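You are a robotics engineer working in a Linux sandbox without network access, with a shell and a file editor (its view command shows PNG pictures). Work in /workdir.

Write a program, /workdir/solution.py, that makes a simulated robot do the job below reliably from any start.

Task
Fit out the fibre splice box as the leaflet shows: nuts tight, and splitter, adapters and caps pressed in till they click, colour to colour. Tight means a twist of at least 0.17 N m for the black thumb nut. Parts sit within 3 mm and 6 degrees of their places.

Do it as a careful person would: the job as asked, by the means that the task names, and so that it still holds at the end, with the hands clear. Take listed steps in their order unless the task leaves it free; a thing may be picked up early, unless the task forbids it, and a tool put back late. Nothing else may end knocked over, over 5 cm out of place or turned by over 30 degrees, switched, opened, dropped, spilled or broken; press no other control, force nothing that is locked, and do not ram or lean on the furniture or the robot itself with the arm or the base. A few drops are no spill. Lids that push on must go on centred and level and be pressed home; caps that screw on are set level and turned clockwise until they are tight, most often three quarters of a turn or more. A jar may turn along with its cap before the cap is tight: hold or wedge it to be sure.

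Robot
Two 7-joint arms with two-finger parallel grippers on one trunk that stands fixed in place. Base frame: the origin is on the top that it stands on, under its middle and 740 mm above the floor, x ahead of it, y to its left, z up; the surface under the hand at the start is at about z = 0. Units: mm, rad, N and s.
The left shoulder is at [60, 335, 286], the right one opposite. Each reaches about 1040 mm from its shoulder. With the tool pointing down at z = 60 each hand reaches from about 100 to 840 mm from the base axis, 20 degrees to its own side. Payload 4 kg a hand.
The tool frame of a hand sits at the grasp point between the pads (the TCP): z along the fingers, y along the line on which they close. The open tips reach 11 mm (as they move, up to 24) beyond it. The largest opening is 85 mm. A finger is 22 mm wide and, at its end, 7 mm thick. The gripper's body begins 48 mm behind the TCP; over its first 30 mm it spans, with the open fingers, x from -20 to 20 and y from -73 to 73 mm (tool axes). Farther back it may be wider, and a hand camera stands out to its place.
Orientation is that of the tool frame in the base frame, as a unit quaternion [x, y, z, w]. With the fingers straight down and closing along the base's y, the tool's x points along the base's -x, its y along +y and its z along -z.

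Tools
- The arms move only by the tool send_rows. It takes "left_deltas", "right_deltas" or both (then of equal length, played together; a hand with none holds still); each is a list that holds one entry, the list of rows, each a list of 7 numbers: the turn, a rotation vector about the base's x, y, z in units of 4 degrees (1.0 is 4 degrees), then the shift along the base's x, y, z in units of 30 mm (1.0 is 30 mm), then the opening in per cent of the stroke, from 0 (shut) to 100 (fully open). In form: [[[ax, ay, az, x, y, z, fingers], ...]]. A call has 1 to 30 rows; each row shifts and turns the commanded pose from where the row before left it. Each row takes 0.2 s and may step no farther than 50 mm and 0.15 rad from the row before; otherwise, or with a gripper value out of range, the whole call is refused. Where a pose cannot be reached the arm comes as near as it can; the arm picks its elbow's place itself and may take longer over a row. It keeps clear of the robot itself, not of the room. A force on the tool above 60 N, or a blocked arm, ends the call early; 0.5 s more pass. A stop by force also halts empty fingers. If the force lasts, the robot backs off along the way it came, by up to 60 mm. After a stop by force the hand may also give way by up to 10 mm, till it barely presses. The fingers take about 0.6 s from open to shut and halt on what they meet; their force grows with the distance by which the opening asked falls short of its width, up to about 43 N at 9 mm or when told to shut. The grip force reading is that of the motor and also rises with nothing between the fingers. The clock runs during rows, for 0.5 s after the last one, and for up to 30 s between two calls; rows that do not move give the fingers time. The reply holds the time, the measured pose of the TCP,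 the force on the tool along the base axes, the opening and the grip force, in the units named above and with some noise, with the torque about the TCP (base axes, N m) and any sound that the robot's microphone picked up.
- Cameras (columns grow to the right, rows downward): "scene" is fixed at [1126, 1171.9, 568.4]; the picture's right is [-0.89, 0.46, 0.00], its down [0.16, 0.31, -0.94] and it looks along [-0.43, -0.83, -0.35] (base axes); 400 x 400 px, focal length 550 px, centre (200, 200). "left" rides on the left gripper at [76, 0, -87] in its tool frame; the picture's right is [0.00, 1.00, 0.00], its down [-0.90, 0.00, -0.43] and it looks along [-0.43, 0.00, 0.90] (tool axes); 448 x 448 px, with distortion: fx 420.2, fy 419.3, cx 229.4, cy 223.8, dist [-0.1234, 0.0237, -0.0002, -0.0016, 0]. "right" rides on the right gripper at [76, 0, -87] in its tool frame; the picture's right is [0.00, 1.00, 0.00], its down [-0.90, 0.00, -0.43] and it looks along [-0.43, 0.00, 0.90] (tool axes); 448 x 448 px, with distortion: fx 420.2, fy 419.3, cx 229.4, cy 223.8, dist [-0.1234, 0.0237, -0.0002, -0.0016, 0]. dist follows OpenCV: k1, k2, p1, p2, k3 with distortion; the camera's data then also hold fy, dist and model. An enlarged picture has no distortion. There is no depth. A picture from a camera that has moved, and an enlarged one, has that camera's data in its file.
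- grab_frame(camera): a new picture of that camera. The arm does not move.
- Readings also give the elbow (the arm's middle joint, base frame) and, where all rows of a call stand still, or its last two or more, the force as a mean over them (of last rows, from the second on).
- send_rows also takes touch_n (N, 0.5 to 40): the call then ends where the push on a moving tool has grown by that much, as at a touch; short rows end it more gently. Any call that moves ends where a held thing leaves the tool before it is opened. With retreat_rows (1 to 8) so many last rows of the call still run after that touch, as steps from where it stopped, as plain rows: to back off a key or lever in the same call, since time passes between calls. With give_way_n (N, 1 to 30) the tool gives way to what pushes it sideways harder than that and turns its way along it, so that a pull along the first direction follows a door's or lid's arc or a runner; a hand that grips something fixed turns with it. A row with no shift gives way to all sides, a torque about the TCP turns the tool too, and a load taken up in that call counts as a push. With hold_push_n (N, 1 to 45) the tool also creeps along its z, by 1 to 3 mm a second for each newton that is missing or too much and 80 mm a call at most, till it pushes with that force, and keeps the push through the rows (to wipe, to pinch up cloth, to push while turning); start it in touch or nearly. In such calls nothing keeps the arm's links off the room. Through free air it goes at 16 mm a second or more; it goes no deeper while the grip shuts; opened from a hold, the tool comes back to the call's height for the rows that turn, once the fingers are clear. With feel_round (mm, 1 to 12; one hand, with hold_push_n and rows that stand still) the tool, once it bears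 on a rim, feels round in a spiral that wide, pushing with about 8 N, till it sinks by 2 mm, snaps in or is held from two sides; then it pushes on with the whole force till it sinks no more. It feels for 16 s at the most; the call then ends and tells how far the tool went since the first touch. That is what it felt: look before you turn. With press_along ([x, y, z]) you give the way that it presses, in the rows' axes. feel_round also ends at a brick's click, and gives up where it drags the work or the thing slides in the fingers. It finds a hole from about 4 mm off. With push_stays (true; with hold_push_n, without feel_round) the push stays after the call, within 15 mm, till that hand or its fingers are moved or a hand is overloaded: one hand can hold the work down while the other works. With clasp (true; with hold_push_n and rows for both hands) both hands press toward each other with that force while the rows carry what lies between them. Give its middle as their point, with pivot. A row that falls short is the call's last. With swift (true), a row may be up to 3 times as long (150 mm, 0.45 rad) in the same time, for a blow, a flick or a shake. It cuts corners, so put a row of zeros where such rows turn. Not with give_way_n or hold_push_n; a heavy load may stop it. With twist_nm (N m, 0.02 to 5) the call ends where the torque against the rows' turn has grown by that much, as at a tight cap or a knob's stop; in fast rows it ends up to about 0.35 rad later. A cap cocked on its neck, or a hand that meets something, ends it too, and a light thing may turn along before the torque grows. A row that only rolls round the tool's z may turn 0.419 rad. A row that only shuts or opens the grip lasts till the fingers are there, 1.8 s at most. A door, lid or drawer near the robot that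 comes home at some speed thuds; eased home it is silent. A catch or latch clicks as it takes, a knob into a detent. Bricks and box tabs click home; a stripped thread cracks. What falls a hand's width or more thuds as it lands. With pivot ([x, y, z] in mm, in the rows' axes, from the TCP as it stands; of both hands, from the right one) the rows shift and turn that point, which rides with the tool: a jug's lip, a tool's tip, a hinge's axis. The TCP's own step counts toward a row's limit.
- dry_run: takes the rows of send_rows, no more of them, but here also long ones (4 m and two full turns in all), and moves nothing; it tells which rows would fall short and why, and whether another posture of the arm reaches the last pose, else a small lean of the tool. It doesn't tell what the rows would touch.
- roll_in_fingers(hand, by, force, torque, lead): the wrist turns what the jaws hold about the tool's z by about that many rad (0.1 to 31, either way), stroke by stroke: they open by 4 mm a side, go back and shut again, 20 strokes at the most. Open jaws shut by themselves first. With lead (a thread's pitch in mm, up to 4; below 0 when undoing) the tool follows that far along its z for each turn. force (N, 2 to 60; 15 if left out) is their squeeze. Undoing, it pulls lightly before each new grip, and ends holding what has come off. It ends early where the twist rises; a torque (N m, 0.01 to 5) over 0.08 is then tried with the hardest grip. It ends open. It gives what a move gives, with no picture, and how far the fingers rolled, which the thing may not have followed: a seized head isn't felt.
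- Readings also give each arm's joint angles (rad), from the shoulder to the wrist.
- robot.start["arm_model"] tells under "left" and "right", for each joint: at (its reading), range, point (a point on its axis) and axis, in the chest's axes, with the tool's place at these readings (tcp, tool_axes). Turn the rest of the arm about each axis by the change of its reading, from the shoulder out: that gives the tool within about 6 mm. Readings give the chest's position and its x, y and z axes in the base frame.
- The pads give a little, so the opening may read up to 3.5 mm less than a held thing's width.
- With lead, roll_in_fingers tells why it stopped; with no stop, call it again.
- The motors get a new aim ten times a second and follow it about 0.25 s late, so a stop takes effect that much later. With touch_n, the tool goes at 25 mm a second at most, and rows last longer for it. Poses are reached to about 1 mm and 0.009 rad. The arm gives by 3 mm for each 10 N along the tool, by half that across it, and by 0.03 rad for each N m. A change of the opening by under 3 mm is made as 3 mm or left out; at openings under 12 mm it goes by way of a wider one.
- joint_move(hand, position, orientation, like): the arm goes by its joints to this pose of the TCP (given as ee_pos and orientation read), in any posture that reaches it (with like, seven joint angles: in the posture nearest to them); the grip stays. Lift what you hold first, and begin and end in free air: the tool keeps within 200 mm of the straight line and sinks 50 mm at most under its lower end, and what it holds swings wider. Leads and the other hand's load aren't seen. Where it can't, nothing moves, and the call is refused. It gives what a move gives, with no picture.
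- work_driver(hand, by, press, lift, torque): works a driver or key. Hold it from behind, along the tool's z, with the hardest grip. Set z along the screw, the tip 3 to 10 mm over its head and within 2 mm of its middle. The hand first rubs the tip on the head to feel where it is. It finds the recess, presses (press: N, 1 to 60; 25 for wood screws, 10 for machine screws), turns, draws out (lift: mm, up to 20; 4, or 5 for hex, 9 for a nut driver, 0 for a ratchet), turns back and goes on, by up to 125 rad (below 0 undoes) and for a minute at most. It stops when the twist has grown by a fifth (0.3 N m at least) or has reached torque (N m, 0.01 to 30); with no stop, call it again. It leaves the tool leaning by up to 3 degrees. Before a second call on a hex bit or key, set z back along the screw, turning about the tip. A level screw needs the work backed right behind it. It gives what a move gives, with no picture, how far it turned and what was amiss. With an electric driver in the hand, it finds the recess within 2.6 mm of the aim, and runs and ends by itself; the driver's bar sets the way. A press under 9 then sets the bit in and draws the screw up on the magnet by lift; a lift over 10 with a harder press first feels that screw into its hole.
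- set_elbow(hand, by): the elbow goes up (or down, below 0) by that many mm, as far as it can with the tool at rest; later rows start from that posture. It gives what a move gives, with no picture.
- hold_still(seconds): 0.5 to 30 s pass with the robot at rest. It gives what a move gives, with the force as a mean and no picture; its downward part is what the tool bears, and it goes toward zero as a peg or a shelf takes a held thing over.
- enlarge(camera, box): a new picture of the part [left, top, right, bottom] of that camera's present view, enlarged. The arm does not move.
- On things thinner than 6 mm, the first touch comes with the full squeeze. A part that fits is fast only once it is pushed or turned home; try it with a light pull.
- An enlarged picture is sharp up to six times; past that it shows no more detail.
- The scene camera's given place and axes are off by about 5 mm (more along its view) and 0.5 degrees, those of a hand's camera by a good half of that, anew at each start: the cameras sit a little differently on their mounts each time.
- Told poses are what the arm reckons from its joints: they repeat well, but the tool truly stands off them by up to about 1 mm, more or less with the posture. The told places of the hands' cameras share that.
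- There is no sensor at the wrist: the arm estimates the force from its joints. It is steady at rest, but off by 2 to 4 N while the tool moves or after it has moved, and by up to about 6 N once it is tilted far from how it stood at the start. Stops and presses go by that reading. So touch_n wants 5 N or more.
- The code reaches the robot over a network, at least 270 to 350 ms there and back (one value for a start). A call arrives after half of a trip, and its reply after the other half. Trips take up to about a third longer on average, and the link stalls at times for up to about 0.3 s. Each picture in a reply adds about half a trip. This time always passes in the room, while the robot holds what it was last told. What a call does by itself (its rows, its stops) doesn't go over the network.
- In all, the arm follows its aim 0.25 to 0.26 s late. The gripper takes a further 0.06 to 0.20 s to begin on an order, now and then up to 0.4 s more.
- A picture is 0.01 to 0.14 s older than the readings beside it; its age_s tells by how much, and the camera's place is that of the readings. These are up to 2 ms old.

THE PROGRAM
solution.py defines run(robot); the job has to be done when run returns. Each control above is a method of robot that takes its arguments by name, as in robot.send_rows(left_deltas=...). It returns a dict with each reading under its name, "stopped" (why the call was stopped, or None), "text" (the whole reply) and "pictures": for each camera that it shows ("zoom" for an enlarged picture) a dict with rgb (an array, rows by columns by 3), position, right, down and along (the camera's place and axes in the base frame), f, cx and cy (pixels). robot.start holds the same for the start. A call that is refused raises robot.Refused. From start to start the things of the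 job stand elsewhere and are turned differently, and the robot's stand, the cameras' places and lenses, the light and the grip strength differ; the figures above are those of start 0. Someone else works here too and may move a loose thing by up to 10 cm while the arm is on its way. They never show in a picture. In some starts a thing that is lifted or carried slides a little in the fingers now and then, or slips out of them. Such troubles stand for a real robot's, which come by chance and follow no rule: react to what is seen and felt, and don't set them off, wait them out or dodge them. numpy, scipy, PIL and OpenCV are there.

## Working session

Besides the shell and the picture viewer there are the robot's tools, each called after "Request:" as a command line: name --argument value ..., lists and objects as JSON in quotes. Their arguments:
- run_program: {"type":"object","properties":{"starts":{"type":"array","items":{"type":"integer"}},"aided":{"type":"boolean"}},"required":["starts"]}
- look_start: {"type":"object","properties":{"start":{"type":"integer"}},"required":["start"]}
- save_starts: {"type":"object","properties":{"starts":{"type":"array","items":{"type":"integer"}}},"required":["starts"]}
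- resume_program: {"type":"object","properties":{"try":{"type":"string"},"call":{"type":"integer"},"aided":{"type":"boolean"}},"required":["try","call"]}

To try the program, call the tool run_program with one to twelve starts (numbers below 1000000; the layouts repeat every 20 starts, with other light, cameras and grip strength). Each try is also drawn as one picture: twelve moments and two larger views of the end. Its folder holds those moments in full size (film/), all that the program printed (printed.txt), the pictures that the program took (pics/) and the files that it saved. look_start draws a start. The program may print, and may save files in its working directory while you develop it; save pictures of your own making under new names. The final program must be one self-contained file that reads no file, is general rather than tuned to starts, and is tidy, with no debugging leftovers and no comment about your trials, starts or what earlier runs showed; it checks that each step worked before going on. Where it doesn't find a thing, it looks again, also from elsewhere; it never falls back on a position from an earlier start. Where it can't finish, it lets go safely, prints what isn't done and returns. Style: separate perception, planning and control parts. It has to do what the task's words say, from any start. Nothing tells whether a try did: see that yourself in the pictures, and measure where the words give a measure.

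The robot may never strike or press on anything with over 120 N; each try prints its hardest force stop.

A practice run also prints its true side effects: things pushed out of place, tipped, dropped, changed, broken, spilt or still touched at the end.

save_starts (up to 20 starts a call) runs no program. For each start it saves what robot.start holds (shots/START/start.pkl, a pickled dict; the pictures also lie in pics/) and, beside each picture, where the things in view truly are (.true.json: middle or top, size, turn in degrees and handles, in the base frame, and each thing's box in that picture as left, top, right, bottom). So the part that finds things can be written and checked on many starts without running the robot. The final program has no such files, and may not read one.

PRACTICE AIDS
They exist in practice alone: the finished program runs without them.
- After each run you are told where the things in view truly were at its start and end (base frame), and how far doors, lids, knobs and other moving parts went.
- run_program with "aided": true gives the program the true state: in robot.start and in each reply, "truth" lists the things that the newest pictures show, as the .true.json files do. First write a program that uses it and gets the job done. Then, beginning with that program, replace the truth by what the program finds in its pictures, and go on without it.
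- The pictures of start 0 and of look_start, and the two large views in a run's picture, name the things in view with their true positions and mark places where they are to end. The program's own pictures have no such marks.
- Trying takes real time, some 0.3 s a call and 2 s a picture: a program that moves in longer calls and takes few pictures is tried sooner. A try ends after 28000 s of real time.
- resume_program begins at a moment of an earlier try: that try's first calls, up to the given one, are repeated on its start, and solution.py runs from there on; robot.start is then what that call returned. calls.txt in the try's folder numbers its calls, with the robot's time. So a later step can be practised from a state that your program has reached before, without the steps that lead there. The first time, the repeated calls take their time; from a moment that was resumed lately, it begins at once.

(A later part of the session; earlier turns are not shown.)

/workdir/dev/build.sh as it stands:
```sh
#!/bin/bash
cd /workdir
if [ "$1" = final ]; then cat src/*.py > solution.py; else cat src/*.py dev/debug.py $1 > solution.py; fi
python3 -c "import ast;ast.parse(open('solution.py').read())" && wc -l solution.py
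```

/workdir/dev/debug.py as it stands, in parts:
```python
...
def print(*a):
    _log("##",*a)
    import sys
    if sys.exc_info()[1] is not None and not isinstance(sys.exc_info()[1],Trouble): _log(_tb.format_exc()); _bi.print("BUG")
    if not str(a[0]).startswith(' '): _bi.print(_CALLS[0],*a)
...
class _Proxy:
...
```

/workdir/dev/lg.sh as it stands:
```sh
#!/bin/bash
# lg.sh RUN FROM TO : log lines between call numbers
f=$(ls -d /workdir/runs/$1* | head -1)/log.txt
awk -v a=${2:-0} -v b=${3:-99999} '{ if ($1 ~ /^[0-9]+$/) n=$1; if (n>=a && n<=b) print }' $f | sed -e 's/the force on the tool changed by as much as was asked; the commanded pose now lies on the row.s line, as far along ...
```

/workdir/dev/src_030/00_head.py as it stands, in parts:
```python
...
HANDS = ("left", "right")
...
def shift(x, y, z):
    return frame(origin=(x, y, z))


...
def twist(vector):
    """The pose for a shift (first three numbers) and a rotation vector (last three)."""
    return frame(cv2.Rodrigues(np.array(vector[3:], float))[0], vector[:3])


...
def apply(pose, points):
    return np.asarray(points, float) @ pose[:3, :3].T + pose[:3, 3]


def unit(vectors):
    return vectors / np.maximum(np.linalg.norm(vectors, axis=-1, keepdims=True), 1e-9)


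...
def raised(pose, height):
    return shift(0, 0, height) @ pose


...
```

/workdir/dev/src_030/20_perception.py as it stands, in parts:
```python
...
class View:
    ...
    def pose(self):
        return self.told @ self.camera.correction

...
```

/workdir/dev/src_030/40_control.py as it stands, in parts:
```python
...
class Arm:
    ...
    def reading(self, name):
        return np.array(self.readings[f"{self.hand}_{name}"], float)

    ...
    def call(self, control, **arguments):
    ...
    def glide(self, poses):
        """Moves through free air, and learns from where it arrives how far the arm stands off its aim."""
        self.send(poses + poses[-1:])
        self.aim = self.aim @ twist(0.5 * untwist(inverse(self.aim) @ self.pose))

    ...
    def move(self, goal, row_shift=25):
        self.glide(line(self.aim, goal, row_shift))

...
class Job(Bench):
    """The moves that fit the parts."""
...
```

```bash
cd /workdir; W=260 dev/lg.sh 030_start235 480 530 | grep -v '^      err' | head -90
```

```text
481 1165s l 4  [557.7, 382.2, 81.6] F [-0.9, -0.3, -0.6] gap 20.0 36.7
483 1167s l 6  [590.5, 378.4, 108.1] F [0.3, -2.3, -2.2] gap 20.0 37.4
484 1169s l 5  [609.3, 375.1, 124.1] F [2.2, -2.4, -3.9] gap 20.0 36.7
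486 1174s r 18  [565.8, 49.0, 218.9] F [-1.4, -1.5, -1.5] gap 85.2 0.1
487 1177s r 10  [609.5, 297.2, 171.9] F [-1.1, -3.0, -3.1] gap 85.2 0.1
   held 488 [-0.4 -1.1  0.2] [-0.1 -1.1  0.4] moved 1.2 0.4 (609.3,360.3,109.0 y-0.4 z[-0.01 -0.71  0.71]) []
     fit hand_over 489 [-0.2  0.9 -0.4] [ 0.  -0.4  0. ] support 0.65 like 0.52
490 1179s r 3  [609.4, 329.4, 141.8] F [0.0, -2.6, -1.4] gap 70.4 0.0
491 1182s r 8 {'touch_n': 8} [610.9, 349.5, 122.1] F [-0.8, -3.8, -0.5] gap 70.4 0.1
492 1184s r 1  [610.4, 349.9, 122.5] F [-3.3, -5.1, -2.7] gap 60.0 36.5
493 1185s l 1  [609.7, 374.9, 124.5] F [0.6, -1.6, -2.3] gap 34.0 0.0
494 1187s l 5  [609.4, 431.8, 180.2] F [0.7, -3.0, -3.0] gap 34.0 0.1
   held 495 [-0.7  0.1  0.8] [ 0.  -2.7 -0.1] moved 1.1 2.7 (611.1,363.6,109.1 y-0.3 z[-0.01 -0.74  0.67]) []
498 1190s l 5  [568.9, 445.4, 221.3] F [1.1, -2.2, -3.5] gap 34.0 0.2
499 1194s l 12  [469.8, 479.4, 319.9] F [0.0, -1.5, 0.1] gap 34.0 0.0
501 1196s r 7  [580.3, 272.2, 123.2] F [-1.0, -0.7, -0.5] gap 60.0 36.9
## DROP splitter (509.3,92.6,106.0 y76.2 z[ 0.   -0.11  0.99]) speed 70 box [ 81. -25. 106.]
502 1200s r 16  [498.2, 66.3, 124.2] F [-0.6, -1.7, -0.1] gap 72.0 0.0
503 1202s r 3  [498.2, 66.3, 123.7] F [-0.6, -2.7, -0.8] gap 0.0 30.1
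## Trying again: the splitter left the fingers.
506 1207s r 15  [469.8, -478.8, 319.0] F [-0.6, -2.3, -1.2] gap 0.0 29.6
508 1211s l 13  [493.3, 51.2, 125.4] F [-1.7, -1.1, 0.1] gap 72.0 0.0
509 1212s l set_elbow {'by': 69.3745726508796} [493.4, 51.4, 125.8] F [-0.3, -0.4, 0.8] gap 72.0 0.0 left hand out of reach, approached as far as the arm can: row 1
     fit measure_box 510 [ 0.3 -0.7 -0.3] [ 0.  0. -0.] support 0.90 
     fit is_on_seat 510 [ 0.8 -0.1 -2.4] [-0.   0.1  0.1] support 0.54 like 0.43
     fit is_on_seat 510 [-0.1  0.1 -0. ] [-0.1 -0.  -0. ] support 0.13 like 0.42
512 1217s l 15  [493.7, 37.2, 239.9] F [-1.4, -0.6, -0.1] gap 84.8 0.2
514 dry left hand would fall short: row 16 (row 16: joint 6, 7 at its end (1 is at the shoulder); short by 2.0 mm and 0.07 rad; another posture of the arm reaches the last pose)
515 dry left hand would fall short: row 16 (row 16: joint 6, 7 at its end (1 is at the shoulder); short by 10.0 mm and 0.052 rad; another posture of the arm reaches the last pose)
516 dry left hand would fall short: row 16 (row 16: joint 6, 7 at its end (1 is at the shoulder); short by 2.0 mm and 0.07 rad; another posture of the arm reaches the last pose)
517 dry left hand would fall short: row 16 (row 16: joint 6, 7 at its end (1 is at the shoulder); short by 10.0 mm and 0.052 rad; another posture of the arm reaches the last pose)
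519 1222s l 13  [527.1, 55.5, 239.1] F [-0.6, -2.5, -0.4] gap 84.8 0.0
520 1224s l set_elbow {'by': 51.088690302154646} [527.0, 55.6, 240.0] F [-0.8, -0.9, -0.8] gap 84.8 0.1
522 dry left hand would fall short: row 6, 7, 8, 9, 10, 11 (row 6: joint 6, 7 at its end (1 is at the shoulder); short by 2.0 mm and 0.122 rad; another posture of the arm reaches the last pose)
523 dry left hand would fall short: row 9, 10, 11 (row 9: joint 6, 7 at its end (1 is at the shoulder); short by 30.0 mm and 0.105 rad; another posture of the arm reaches the last pose)
524 dry left hand would fall short: row 6, 7, 8, 9, 10, 11 (row 6: joint 6, 7 at its end (1 is at the shoulder); short by 2.0 mm and 0.122 rad; another posture of the arm reaches the last pose)
525 dry left hand would fall short: row 9, 10, 11 (row 9: joint 6, 7 at its end (1 is at the shoulder); short by 30.0 mm and 0.105 rad; another posture of the arm reaches the last pose)
527 1232s l 20  [471.1, 56.1, 239.8] F [0.1, -0.8, 0.3] gap 84.8 0.0
   stock [513, 521, 528] 0 []
   fallen [513, 521, 528] splitter [499.  67.  20.] 160 (498.7,66.7,20.0 y0.0 z[0. 0. 1.]) -> (506.7,108.7,18.5 y45.1 z[-0.18  0.27  0.94]) []
```

```bash
cd /workdir; ls runs/030_start235; head -5 runs/030_start235/calls.txt; sed -n 495,512p runs/030_start235/calls.txt | cut -c1-300; grep -n '##' runs/030_start234/log.txt | head -40 | cut -c1-200
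```

```text
calls.txt
film
film.png
fits.pk
log.txt
pics
printed.txt
solution.py
stock1012.pk
stock181.pk
stock2067.pk
stock301.pk
stock390.pk
stock528.pk
stock65.pk
stock654.pk
views.pk
1 1.1 s send_rows
2 2.5 s send_rows
3 2.9 s dry_run
4 7.3 s send_rows
5 7.7 s dry_run
495 1187.3 s enlarge
496 1188.0 s dry_run
497 1188.4 s dry_run
498 1190.2 s send_rows
499 1193.5 s send_rows
500 1193.8 s dry_run
501 1196.0 s send_rows
502 1200.1 s send_rows
503 1202.3 s send_rows
504 1202.7 s dry_run
505 1203.1 s dry_run
506 1206.9 s send_rows
507 1207.2 s dry_run
508 1210.7 s send_rows
509 1211.9 s set_elbow
510 1212.3 s enlarge
511 1212.9 s dry_run
512 1216.8 s send_rows
72:## DROP blue cassette (448.4,-100.2,108.8 y94.9 z[-0.  0.  1.]) speed 68 box [-55.  48. 109.]
75:## Trying again: the blue cassette left the fingers.
144:## Trying again: the blue cassette left the fingers.
244:##   DONE blue cassette 478
278:##   DONE orange cassette 519
298:## DROP green cassette (469.1,-92.0,100.8 y94.1 z[-0. -0.  1.]) speed 70 box [-48.  25. 101.]
301:## Trying again: the green cassette left the fingers.
342:## Trying again: there is no room to set the green cassette down.
343:## Trying again: there is no room to set the green cassette down.
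344:## Trying again: there is no room to set the green cassette down.
345:## Trying again: there is no room to set the green cassette down.
346:## Trying again: there is no room to set the green cassette down.
347:## SKIP green cassette
348:## While leaving: there is no room to set the green cassette down.
356:## Not done: cover, thumb nut, thumb nut, drum, splitter, grommet, grommet, blue adapter, green adapter, red adapter, yellow adapter, blue cap, green cap, red cap, yellow cap
```

```bash
cd /workdir; cat > dev/x_q.py <<'EOF'

def run(robot):
    for h in HANDS: _bi.print(h,robot.start[h+'_joint angles'],robot.start[h+'_ee_pos'],robot.start[h+'_orientation'],robot.start[h+'_elbow'])
    _bi.print(list(robot.start))
EOF
dev/build.sh dev/x_q.py; W=220 dev/lg.sh 030_start235 440 482 | head -120
```

```text
2287 solution.py
440 1109s r 6  [369.6, -257.1, 168.2] F [-0.5, -3.9, -1.9] gap 85.2 0.1
      err [-0.4  0.   0.6] [ 0.   0.2 -0.1] elbow [ 224. -424.  662.] sag 1 lean 45 link 158
   held 441 [-0.1  0.2  0.3] [-0.1 -0.2 -0. ] moved 0.4 0.2 (369.3,-200.8,109.8 y-0.2 z[ 0.   -0.71  0.71]) [('TRUE', [370.0, -200.0, 110.0], 153.0, 134)]
     fit hand_over 442 [ 0.1  0.  -0.4] [0.5 0.1 0. ] support 0.90 like 0.90
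443 1111s r 3  [370.0, -227.9, 136.7] F [-0.5, -3.3, -2.4] gap 54.4 0.0
      err [-0.2  0.3 -0.6] [0.  0.1 0.1] elbow [ 255. -430.  645.] sag 2 lean 46 link 158
444 1114s r 8 {'touch_n': 8} [370.1, -208.6, 117.8] F [-1.8, -4.4, -0.6] gap 54.4 0.0
      err [-0.1 -0.4  0.1] [0.  0.1 0.1] elbow [ 274. -432.  634.] sag 2 lean 46 link 158
445 1116s r 1  [370.2, -208.7, 118.0] F [-2.0, -3.8, -0.1] gap 42.4 36.3
      err [ 0.  -0.5  0.3] [0.  0.  0.1] elbow [ 274. -432.  634.] sag 2 lean 46 link 158
446 1117s l 1  [369.5, -184.7, 109.3] F [0.4, -1.8, -3.0] gap 58.0 0.1
      err [-0.4 -0.5  0.2] [ 0.1 -0.   0. ] elbow [299. 180. 598.] sag 5 lean 45 link 96
447 1119s l 5  [369.6, -127.7, 165.4] F [0.9, -2.3, -2.9] gap 58.0 0.1
      err [-0.4  0.2 -0.5] [0.1 0.1 0. ] elbow [259. 231. 643.] sag 3 lean 45 link 103
   held 448 [-0.1  0.3 -0. ] [0.1 0.  1.3] moved 0.3 0.0 (370.1,-200.4,109.6 y-1.1 z[ 0.   -0.71  0.7 ]) [('TRUE', [370.0, -200.0, 110.0], 153.0, 134)]
451 1122s l 5  [395.7, 34.0, 206.8] F [0.0, -2.0, -2.8] gap 58.0 0.1
      err [-0.8 -0.3 -0. ] [-0.1  0.  -0. ] elbow [184. 282. 685.] sag 0 lean 33 link 108
452 1126s l 13  [470.4, 480.1, 320.6] F [-0.7, -1.7, 1.2] gap 58.0 0.1
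      err [0.4 0.1 0.6] [-0.1  0.1 -0. ] elbow [199. 332. 683.] sag 5 lean 0 link 108
454 1128s r 5  [402.7, -165.7, 120.4] F [1.0, -2.6, -3.1] gap 42.4 36.7
      err [ 0.7 -0.2  0.8] [ 0.3 -0.4 -0.1] elbow [ 257. -361.  657.] sag 2 lean 34 link 158
455 1131s r 13  [489.6, -47.9, 124.8] F [0.1, -2.3, -0.6] gap 42.4 36.8
      err [-0.1 -0.  -0.2] [-0.1 -0.1 -0.2] elbow [ 258. -159.  615.] sag 3 lean 0 link 138
   held 456 [-0.3  0.1  0. ] [ 0.1 -0.   0.9] moved 0.3 0.1 (489.3,-48.3,113.1 y11.5 z[-0.  0.  1.]) [('TRUE', [489.0, -48.0, 113.0], 158.0, 180)]
     fit measure_box 457 [ 0.1 -0.2  0.1] [-0. -0. -0.] support 0.95 
458 1134s r 4  [489.9, -48.0, 52.7] F [-2.0, -3.5, -2.9] gap 42.4 36.3
      err [-0.1 -0.1 -0.1] [-0.2  0.1 -0. ] elbow [ 288. -140.  584.] sag 2 lean 0 link 131
459 1137s r 15 {'touch_n': 8} [489.9, -48.1, 31.3] F [0.5, -3.0, 0.0] gap 42.4 36.5 stopped in row 11: TOUCH
      err [-0.1 -0.2  9.6] [-0.2  0.1 -0. ] elbow [ 298. -135.  573.] sag 2 lean 0 link 129
460 1138s r 1  [489.9, -48.1, 31.2] F [0.6, -2.9, -0.6] gap 51.6 0.0
      err [-0.1 -0.2 -0.1] [-0.2  0.1 -0. ] elbow [ 298. -135.  573.] sag 2 lean 0 link 129
462 1140s r 5  [490.3, -47.9, 124.8] F [-1.3, -0.6, -1.7] gap 51.6 0.1
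      err [ 0.3 -0.1 -0.2] [-0.1 -0.1  0.1] elbow [ 260. -161.  615.] sag 2 lean 0 link 139
     fit measure_box 463 [0.2 0.3 0.2] [-0. -0. -0.] support 0.95 
     fit is_on_seat 463 [0.1 0.1 0.7] [-0.1  0.   0.1] support 0.82 like 0.95
##   DONE drum 1140
466 1145s r 13  [470.4, -480.6, 319.7] F [-1.5, -1.3, -0.9] gap 51.6 0.0
      err [ 0.4 -0.6 -0.3] [0.1 0.3 0.3] elbow [ 188. -359.  686.] sag 2 lean 0 link 158
469 1148s l 8  [567.4, 414.5, 111.7] F [-1.1, -1.0, 1.2] gap 85.2 0.0
      err [ 0.3 -0.9 -0.1] [ 0.1 -0.1  0.1] elbow [341. 281. 595.] sag 20 lean 0 link 104
472 1151s l 4  [546.6, 348.5, 111.6] F [0.8, -0.8, 1.6] gap 85.2 0.0
      err [-0.3  0.2 -0.2] [ 0.1 -0.1  0.1] elbow [316. 246. 609.] sag 18 lean 0 link 102
   recognise [470, 473] splitter [557.  381.8   6.8] (557.8,382.2,6.3 y-16.1 z[-0.28 -0.96  0.  ]) []
   pick left  w 20 play 14 cost 0.0 (557.8,382.3,26.5 y-16.1 z[ 0. -0. -1.])
476 1157s l 4  [557.6, 382.3, 76.5] F [0.5, -1.7, -0.3] gap 33.6 0.2
      err [-0.1 -0.1  0. ] [-0.   0.2 -0.2] elbow [347. 264. 586.] sag 20 lean 0 link 102
477 1159s l 2  [558.1, 382.7, 54.3] F [-0.5, -1.4, 0.0] gap 33.6 0.0
      err [ 0.3  0.4 -0.2] [ 0.   0.3 -0.2] elbow [359. 264. 575.] sag 20 lean 0 link 102
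478 1161s l 8 {'touch_n': 8} [557.6, 382.3, 26.6] F [-0.3, -1.5, -0.1] gap 33.6 0.1
      err [-0.2  0.   0.1] [-0.1 -0.   0.1] elbow [372. 265. 561.] sag 20 lean 0 link 101
479 1162s l 1  [557.7, 382.3, 26.9] F [-0.2, -1.6, 0.1] gap 20.0 37.1
      err [-0.1  0.   0.4] [-0.1 -0.   0.1] elbow [372. 265. 561.] sag 20 lean 0 link 101
   held 480 [0.1 0.9 0.4] [-0.1  0.8 -0.5] moved 1.0 0.5 (557.7,381.4,6.0 y-15.7 z[-0.27 -0.96  0.  ]) []
481 1165s l 4  [557.7, 382.2, 81.6] F [-0.9, -0.3, -0.6] gap 20.0 36.7
      err [-0.1 -0.1  0.1] [-0.1 -0.   0.1] elbow [345. 263. 588.] sag 21 lean 0 link 102
```

Request:
resume_program --try "030_start235" --call 506

```text
start 235: the program ran to its end; ended at 1207 s after 0 calls; force stops 0; side effects: none; picture: runs/031_start235/film.png
truly, at the start (base frame, mm): splice box base middle [480.0, 12.0, 35.0], turned 88.0 degrees; cable grommet middle [559.0, 466.0, 13.0], turned 69.0 degrees; cable grommet middle [304.0, 184.0, 13.0], turned -43.0 degrees; slack fibre drum middle [644.0, 93.0, 13.0], turned 146.0 degrees; blue splice cassette middle [557.0, -254.0, 6.0], turned 94.0 degrees; orange splice cassette middle [447.0, -272.0, 6.0], turned 78.0 degrees; green splice cassette middle [645.0, -233.0, 6.0], turned 81.0 degrees; cassette cover middle [287.0, -269.0, 9.0], turned -17.0 degrees; blue bulkhead adapter middle [325.0, -9.0, 12.0], turned -171.0 degrees; blue sealing cap middle [352.0, 163.0, 9.0], turned -110.0 degrees; green bulkhead adapter middle [559.0, 295.0, 12.0], turned -3.0 degrees; green sealing cap middle [677.0, 266.0, 9.0], turned -175.0 degrees; red bulkhead adapter middle [341.0, 451.0, 12.0], turned -174.0 degrees; red sealing cap middle [376.0, 333.0, 9.0], turned 52.0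 degrees; yellow bulkhead adapter middle [670.0, 25.0, 12.0], turned 50.0 degrees; yellow sealing cap middle [494.0, 332.0, 9.0], turned 41.0 degrees
truly, at the end (base frame, mm): splice box base middle [481.0, 12.0, 35.0], turned 87.0 degrees; cable grommet middle [559.0, 466.0, 13.0], turned 69.0 degrees; cable grommet middle [304.0, 184.0, 13.0], turned -43.0 degrees; slack fibre drum middle [490.0, -48.0, 19.0], turned 159.0 degrees; blue splice cassette middle [429.0, 15.0, 26.0], turned 87.0 degrees; orange splice cassette middle [428.0, 16.0, 38.0], turned 87.0 degrees; green splice cassette middle [429.0, 15.0, 50.0], turned 87.0 degrees; cassette cover middle [428.0, 15.0, 65.0], turned 87.0 degrees; blue bulkhead adapter middle [325.0, -9.0, 12.0], turned -171.0 degrees; blue sealing cap middle [352.0, 163.0, 9.0], turned -110.0 degrees; green bulkhead adapter middle [559.0, 295.0, 12.0], turned -3.0 degrees; green sealing cap middle [677.0, 266.0, 9.0], turned -175.0 degrees; red bulkhead adapter middle [341.0, 451.0, 12.0], turned -174.0 degrees; red sealing cap middle [376.0, 333.0, 9.0], turned 52.0 degrees; yellow bulkhead adapter middle [670.0, 25.0, 12.0], turned 50.0 degrees; yellow sealing cap middle [494.0, 332.0, 9.0], turned 41.0 degrees
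left [-0.058, 0.314, 0.414, 1.459, 3.012, -1.395, -1.625] [469.9, 479.3, 320.0] [0.867, -0.498, 0.001, 0.0] [192.1, 343.9, 684.9]
right [-0.075, 0.309, 0.387, 1.466, -0.12, 1.386, 1.513] [469.8, -478.9, 319.0] [0.866, 0.499, 0.002, 0.001] [190.0, -346.0, 686.1]
['stopped', 'text', 'clock', 'left_ee_pos', 'left_orientation', 'left_wrist_force', 'left_mean force', 'left_torque', 'left_finger_gap', 'left_grip_force', 'left_joint angles', 'left_elbow', 'right_ee_pos', 'right_orientation', 'right_wrist_force', 'right_mean force', 'right_torque', 'right_finger_gap', 'right_grip_force', 'right_joint angles', 'right_elbow', "right joints allow a turn about the tool's z of", 'chest position', 'chest axes', 'pictures', 'arm_model']
```

```bash
cd /workdir; cat > dev/x_q.py <<'EOF'

def run(robot):
    job=Job(_Proxy(robot)); arm=job.arms['left']; P=_bi.print
    P(arm.reach.hand,arm.reach.upper,arm.reach.fore)
    arm.move(raised(arm.aim,80))
    def go():
        a=arm.reading('joint angles'); a[4:]=a[4]-math.copysign(math.pi,a[4]),-a[5],a[6]-math.copysign(math.pi,a[6])
        r=arm.call("joint_move", hand=arm.hand, position=arm.reading("ee_pos").tolist(),orientation=arm.reading("orientation").tolist(), like=a.tolist())
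        arm.aim=arm.pose; P(arm.reading('joint angles'),r['clock'],r['stopped'])
    try: go(); return
    except Trouble as e: P(e)
    start=arm.aim
    wrist=apply(arm.pose,(0,0,-arm.reach.hand)); fore=unit(wrist-arm.reading('elbow'))
    ax=unit(np.cross(arm.pose[:3,2],fore))*(abs(arm.reading('joint angles')[5])-0.3)
    poses=[shift(*wrist)@twist([0,0,0,*ax*k])@shift(*-wrist)@start for k in np.linspace(0,1,11)[1:]]
    arm.glide(poses); P(arm.reading('joint angles'),arm.reading('ee_pos'))
    go()
    arm.glide(poses[::-1]+[start]); P(arm.reading('joint angles'),arm.reading('ee_pos'))
EOF
dev/build.sh dev/x_q.py
```

```text
2301 solution.py
```

Request:
resume_program --try "030_start235" --call 506

```text
start 235: the program crashed; ended at 1207 s after 0 calls; force stops 0; side effects: none; picture: runs/032_start235/film.png
truly, at the start (base frame, mm): splice box base middle [480.0, 12.0, 35.0], turned 88.0 degrees; cable grommet middle [559.0, 466.0, 13.0], turned 69.0 degrees; cable grommet middle [304.0, 184.0, 13.0], turned -43.0 degrees; slack fibre drum middle [644.0, 93.0, 13.0], turned 146.0 degrees; blue splice cassette middle [557.0, -254.0, 6.0], turned 94.0 degrees; orange splice cassette middle [447.0, -272.0, 6.0], turned 78.0 degrees; green splice cassette middle [645.0, -233.0, 6.0], turned 81.0 degrees; cassette cover middle [287.0, -269.0, 9.0], turned -17.0 degrees; blue bulkhead adapter middle [325.0, -9.0, 12.0], turned -171.0 degrees; blue sealing cap middle [352.0, 163.0, 9.0], turned -110.0 degrees; green bulkhead adapter middle [559.0, 295.0, 12.0], turned -3.0 degrees; green sealing cap middle [677.0, 266.0, 9.0], turned -175.0 degrees; red bulkhead adapter middle [341.0, 451.0, 12.0], turned -174.0 degrees; red sealing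 cap middle [376.0, 333.0, 9.0], turned 52.0 degrees; yellow bulkhead adapter middle [670.0, 25.0, 12.0], turned 50.0 degrees; yellow sealing cap middle [494.0, 332.0, 9.0], turned 41.0 degrees
truly, at the end (base frame, mm): splice box base middle [481.0, 12.0, 35.0], turned 87.0 degrees; cable grommet middle [559.0, 466.0, 13.0], turned 69.0 degrees; cable grommet middle [304.0, 184.0, 13.0], turned -43.0 degrees; slack fibre drum middle [490.0, -48.0, 19.0], turned 159.0 degrees; blue splice cassette middle [429.0, 15.0, 26.0], turned 87.0 degrees; orange splice cassette middle [428.0, 16.0, 38.0], turned 87.0 degrees; green splice cassette middle [429.0, 15.0, 50.0], turned 87.0 degrees; cassette cover middle [428.0, 15.0, 65.0], turned 87.0 degrees; blue bulkhead adapter middle [325.0, -9.0, 12.0], turned -171.0 degrees; blue sealing cap middle [352.0, 163.0, 9.0], turned -110.0 degrees; green bulkhead adapter middle [559.0, 295.0, 12.0], turned -3.0 degrees; green sealing cap middle [677.0, 266.0, 9.0], turned -175.0 degrees; red bulkhead adapter middle [341.0, 451.0, 12.0], turned -174.0 degrees; red sealing cap middle [376.0, 333.0, 9.0], turned 52.0 degrees; yellow bulkhead adapter middle [670.0, 25.0, 12.0], turned 50.0 degrees; yellow sealing cap middle [494.0, 332.0, 9.0], turned 41.0 degrees
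Traceback (most recent call last):
  File "solution.py", line 2286, in run
    job=Job(_Proxy(robot)); arm=job.arms['left']; P=_bi.print
  File "solution.py", line 1856, in __init__
    super().__init__(robot)
    ~~~~~~~~~~~~~~~~^^^^^^^
  File "solution.py", line 1691, in __init__
    self.arms = {hand: Arm(robot, readings, hand) for hand in HANDS}
                       ~~~^^^^^^^^^^^^^^^^^^^^^^^
  File "solution.py", line 1493, in __init__
    self.lens = robot.start["pictures"][hand]
                ~~~~~~~~~~~~~~~~~~~~~~~^^^^^^
KeyError: 'left'
```

```bash
cd /workdir; python3 - <<'EOF'
s=open('dev/x_q.py').read()
s=s.replace("def run(robot):\n","def run(robot):\n    for h in HANDS: robot.start['pictures'][h]=robot.grab_frame(camera=h)['pictures'][h]\n")
open('dev/x_q.py','w').write(s)
EOF
dev/build.sh dev/x_q.py
```

```text
2302 solution.py
```

Request:
resume_program --try "030_start235" --call 506

```text
start 235: the program ran to its end; ended at 1227 s after 4 calls; force stops 0; side effects: none; picture: runs/033_start235/film.png
truly, at the start (base frame, mm): splice box base middle [480.0, 12.0, 35.0], turned 88.0 degrees; cable grommet middle [559.0, 466.0, 13.0], turned 69.0 degrees; cable grommet middle [304.0, 184.0, 13.0], turned -43.0 degrees; slack fibre drum middle [644.0, 93.0, 13.0], turned 146.0 degrees; blue splice cassette middle [557.0, -254.0, 6.0], turned 94.0 degrees; orange splice cassette middle [447.0, -272.0, 6.0], turned 78.0 degrees; green splice cassette middle [645.0, -233.0, 6.0], turned 81.0 degrees; cassette cover middle [287.0, -269.0, 9.0], turned -17.0 degrees; blue bulkhead adapter middle [325.0, -9.0, 12.0], turned -171.0 degrees; blue sealing cap middle [352.0, 163.0, 9.0], turned -110.0 degrees; green bulkhead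 adapter middle [559.0, 295.0, 12.0], turned -3.0 degrees; green sealing cap middle [677.0, 266.0, 9.0], turned -175.0 degrees; red bulkhead adapter middle [341.0, 451.0, 12.0], turned -174.0 degrees; red sealing cap middle [376.0, 333.0, 9.0], turned 52.0 degrees; yellow bulkhead adapter middle [670.0, 25.0, 12.0], turned 50.0 degrees; yellow sealing cap middle [494.0, 332.0, 9.0], turned 41.0 degrees
truly, at the end (base frame, mm): splice box base middle [481.0, 12.0, 35.0], turned 87.0 degrees; cable grommet middle [559.0, 466.0, 13.0], turned 69.0 degrees; cable grommet middle [304.0, 184.0, 13.0], turned -43.0 degrees; slack fibre drum middle [490.0, -48.0, 19.0], turned 159.0 degrees; blue splice cassette middle [429.0, 15.0, 26.0], turned 87.0 degrees; orange splice cassette middle [428.0, 16.0, 38.0], turned 87.0 degrees; green splice cassette middle [429.0, 15.0, 50.0], turned 87.0 degrees; cassette cover middle [428.0, 15.0, 65.0], turned 87.0 degrees; blue bulkhead adapter middle [325.0, -9.0, 12.0], turned -171.0 degrees; blue sealing cap middle [352.0, 163.0, 9.0], turned -110.0 degrees; green bulkhead adapter middle [559.0, 295.0, 12.0], turned -3.0 degrees; green sealing cap middle [677.0, 266.0, 9.0], turned -175.0 degrees; red bulkhead adapter middle [341.0, 451.0, 12.0], turned -174.0 degrees; red sealing cap middle [376.0, 333.0, 9.0], turned 52.0 degrees; yellow bulkhead adapter middle [670.0, 25.0, 12.0], turned 50.0 degrees; yellow sealing cap middle [494.0, 332.0, 9.0], turned 41.0 degrees
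309.50029079146276 420.8316765643956 314.41572797810227
[-0.11  0.3   0.36  1.22 -0.1   1.64  1.49] 1226.9 None
```

View /workdir/runs/033_start235/film.png

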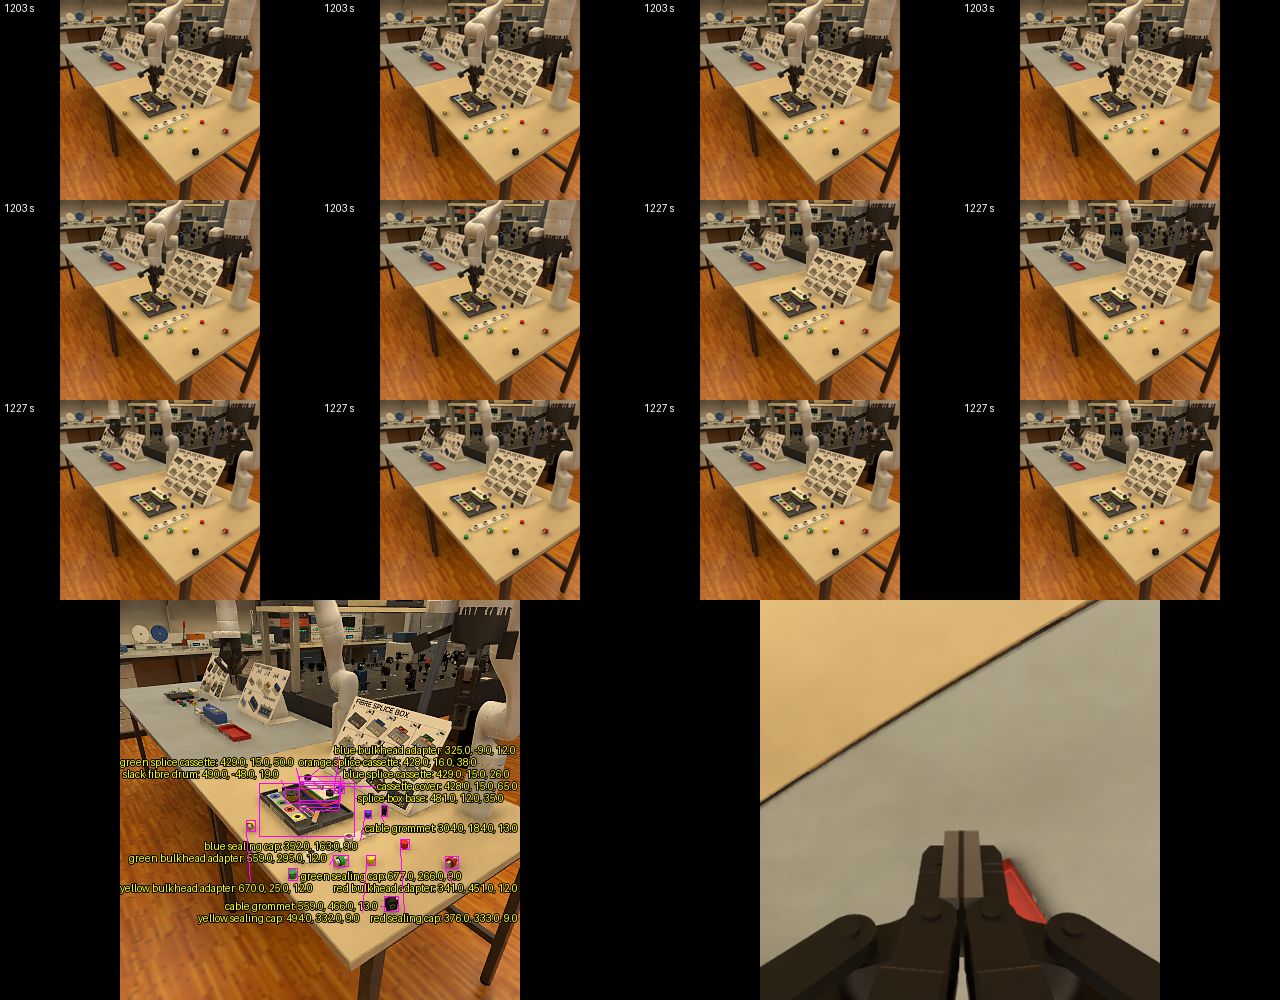

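```bash
cd /workdir; cat runs/033_start235/log.txt | cut -c1-400; W=260 dev/lg.sh 030_start234 0 9999 | sed -n 298,356p | grep -v '^      err'
```

```text
1 1210s l 5  [469.6, 479.9, 400.7] F [-0.9, -0.7, 0.3] gap 34.0 0.1
      err [-0.3  0.6  0.7] [-0.   0.   0.2] elbow [185. 347. 687.] sag 3 lean 0 link 999
2 1227s l joint_move {'position': [469.6, 479.9, 400.7], 'orientation': [0.868, -0.497, 0.001, 0.0], 'like': [-0.093, 0.298, 0.389, 1.216, -0.11559265358979331, 1.646, 1.4975926535897932]} [469.1, 480.2, 400.9] F [-1.1, -0.7, -1.1] gap 34.0 0.1 Q [-0.113, 0.297, 0.36, 1.216, -0.103, 1.644, 1.491]
## DROP green cassette (469.1,-92.0,100.8 y94.1 z[-0. -0.  1.]) speed 70 box [-48.  25. 101.]
274 548s r 16  [455.2, -69.2, 121.6] F [1.4, -0.3, 1.8] gap 68.0 0.0
275 550s r 3  [455.3, -68.7, 121.0] F [0.7, -0.3, 1.7] gap 0.0 34.5
## Trying again: the green cassette left the fingers.
277 552s r 3  [438.0, -46.5, 125.2] F [-0.4, -0.7, 1.8] gap 68.4 0.1
279 554s r 3  [438.7, -47.1, 155.0] F [1.0, -0.2, 1.1] gap 68.4 0.1
     fit measure_box 280 [ 0.3 -0.1  0. ] [ 0.  0. -0.] support 0.94 
     fit is_on_seat 280 [ 0.7  0.9 -0.3] [ 0.1 -0.  -0.1] support 0.40 like 0.11
282 560s r 25  [461.6, -99.4, 239.9] F [-0.1, -0.2, 1.7] gap 85.2 0.0
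283 563s r set_elbow {'by': 69.5589827542907} [461.6, -99.4, 240.1] F [-0.4, 1.0, 1.0] gap 85.2 0.1
286 568s r 13  [485.7, -70.2, 240.2] F [0.2, 0.9, 0.8] gap 85.2 0.0
289 571s r 10  [470.4, -43.6, 239.9] F [0.4, -0.1, 0.2] gap 85.2 0.1
   stock [284, 287, 290] 0 []
   fallen [284, 287, 290] green cassette [455. -69.  20.] 160 (454.9,-69.3,20.0 y0.0 z[0. 0. 1.]) -> (478.2,-103.1,31.7 y91.2 z[0.21 0.09 0.97]) [('TRUE', [482.0, -102.0, 41.0], 91.0, 44)]
293 594s r 8  [466.7, -142.3, 141.6] F [0.4, 0.3, -0.7] gap 85.2 0.0
296 596s r 4  [535.5, -141.6, 127.2] F [1.6, 0.0, -0.4] gap 85.2 0.1
   fallen [284, 287, 290, 294, 297] green cassette [ 478. -103.   32.] 20 (478.2,-103.1,31.7 y91.2 z[0.21 0.09 0.97]) -> (481.4,-102.1,41.7 y91.1 z[0.7  0.07 0.72]) [('TRUE', [482.0, -102.0, 41.0], 91.0, 44)]
300 629s r 11  [470.1, -480.6, 319.7] F [1.7, 0.1, -0.6] gap 85.2 0.1
303 633s l 11  [440.8, 71.2, 215.6] F [2.7, 2.2, 0.1] gap 84.8 0.1
304 635s l 8  [423.1, -173.5, 153.6] F [3.8, 1.8, 0.8] gap 84.8 0.2
307 638s l 4  [375.4, -177.5, 103.1] F [2.4, 1.8, 1.2] gap 84.8 0.0
   fallen [284, 287, 290, 305, 308] green cassette [ 481. -102.   42.] 20 (481.4,-102.1,41.7 y91.1 z[0.7  0.07 0.72]) -> (481.7,-102.1,42.7 y91.3 z[0.69 0.07 0.72]) [('TRUE', [482.0, -102.0, 41.0], 91.0, 44)]
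   pick left MAKESHIFT w 12 play 14 cost 5.0 (456.5,-148.5,71.8 y-73.2 z[ 0.66  0.33 -0.67])
311 668s l 4  [424.0, -164.3, 105.3] F [3.5, 0.9, -0.2] gap 26.4 0.0
312 669s l 2  [437.4, -157.8, 90.6] F [3.8, 1.6, 1.2] gap 26.4 0.1
313 672s l 8 {'touch_n': 8} [456.4, -148.5, 71.4] F [4.4, 2.2, 1.8] gap 26.4 0.1
314 673s l 1  [456.3, -148.7, 71.7] F [4.2, 2.1, 2.0] gap 11.6 42.8
315 675s l 4  [456.9, -148.9, 127.0] F [3.5, 3.5, -0.6] gap 11.6 42.7
## Trying again: there is no room to set the green cassette down.
## Trying again: there is no room to set the green cassette down.
## Trying again: there is no room to set the green cassette down.
## Trying again: there is no room to set the green cassette down.
## Trying again: there is no room to set the green cassette down.
## SKIP green cassette
## While leaving: there is no room to set the green cassette down.
324 686s l 16  [461.1, 52.6, 188.5] F [2.2, 0.3, -0.7] gap 11.6 42.6
325 693s l 30  [469.7, 453.7, 311.4] F [3.8, 0.4, -0.7] gap 11.6 42.7
326 695s l 4  [470.3, 480.6, 319.3] F [2.6, -0.5, 0.0] gap 11.6 42.3
329 698s r 3  [470.1, -480.4, 319.6] F [1.4, 0.1, -0.5] gap 85.2 0.0
## Not done: cover, thumb nut, thumb nut, drum, splitter, grommet, grommet, blue adapter, green adapter, red adapter, yellow adapter, blue cap, green cap, red cap, yellow cap
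```

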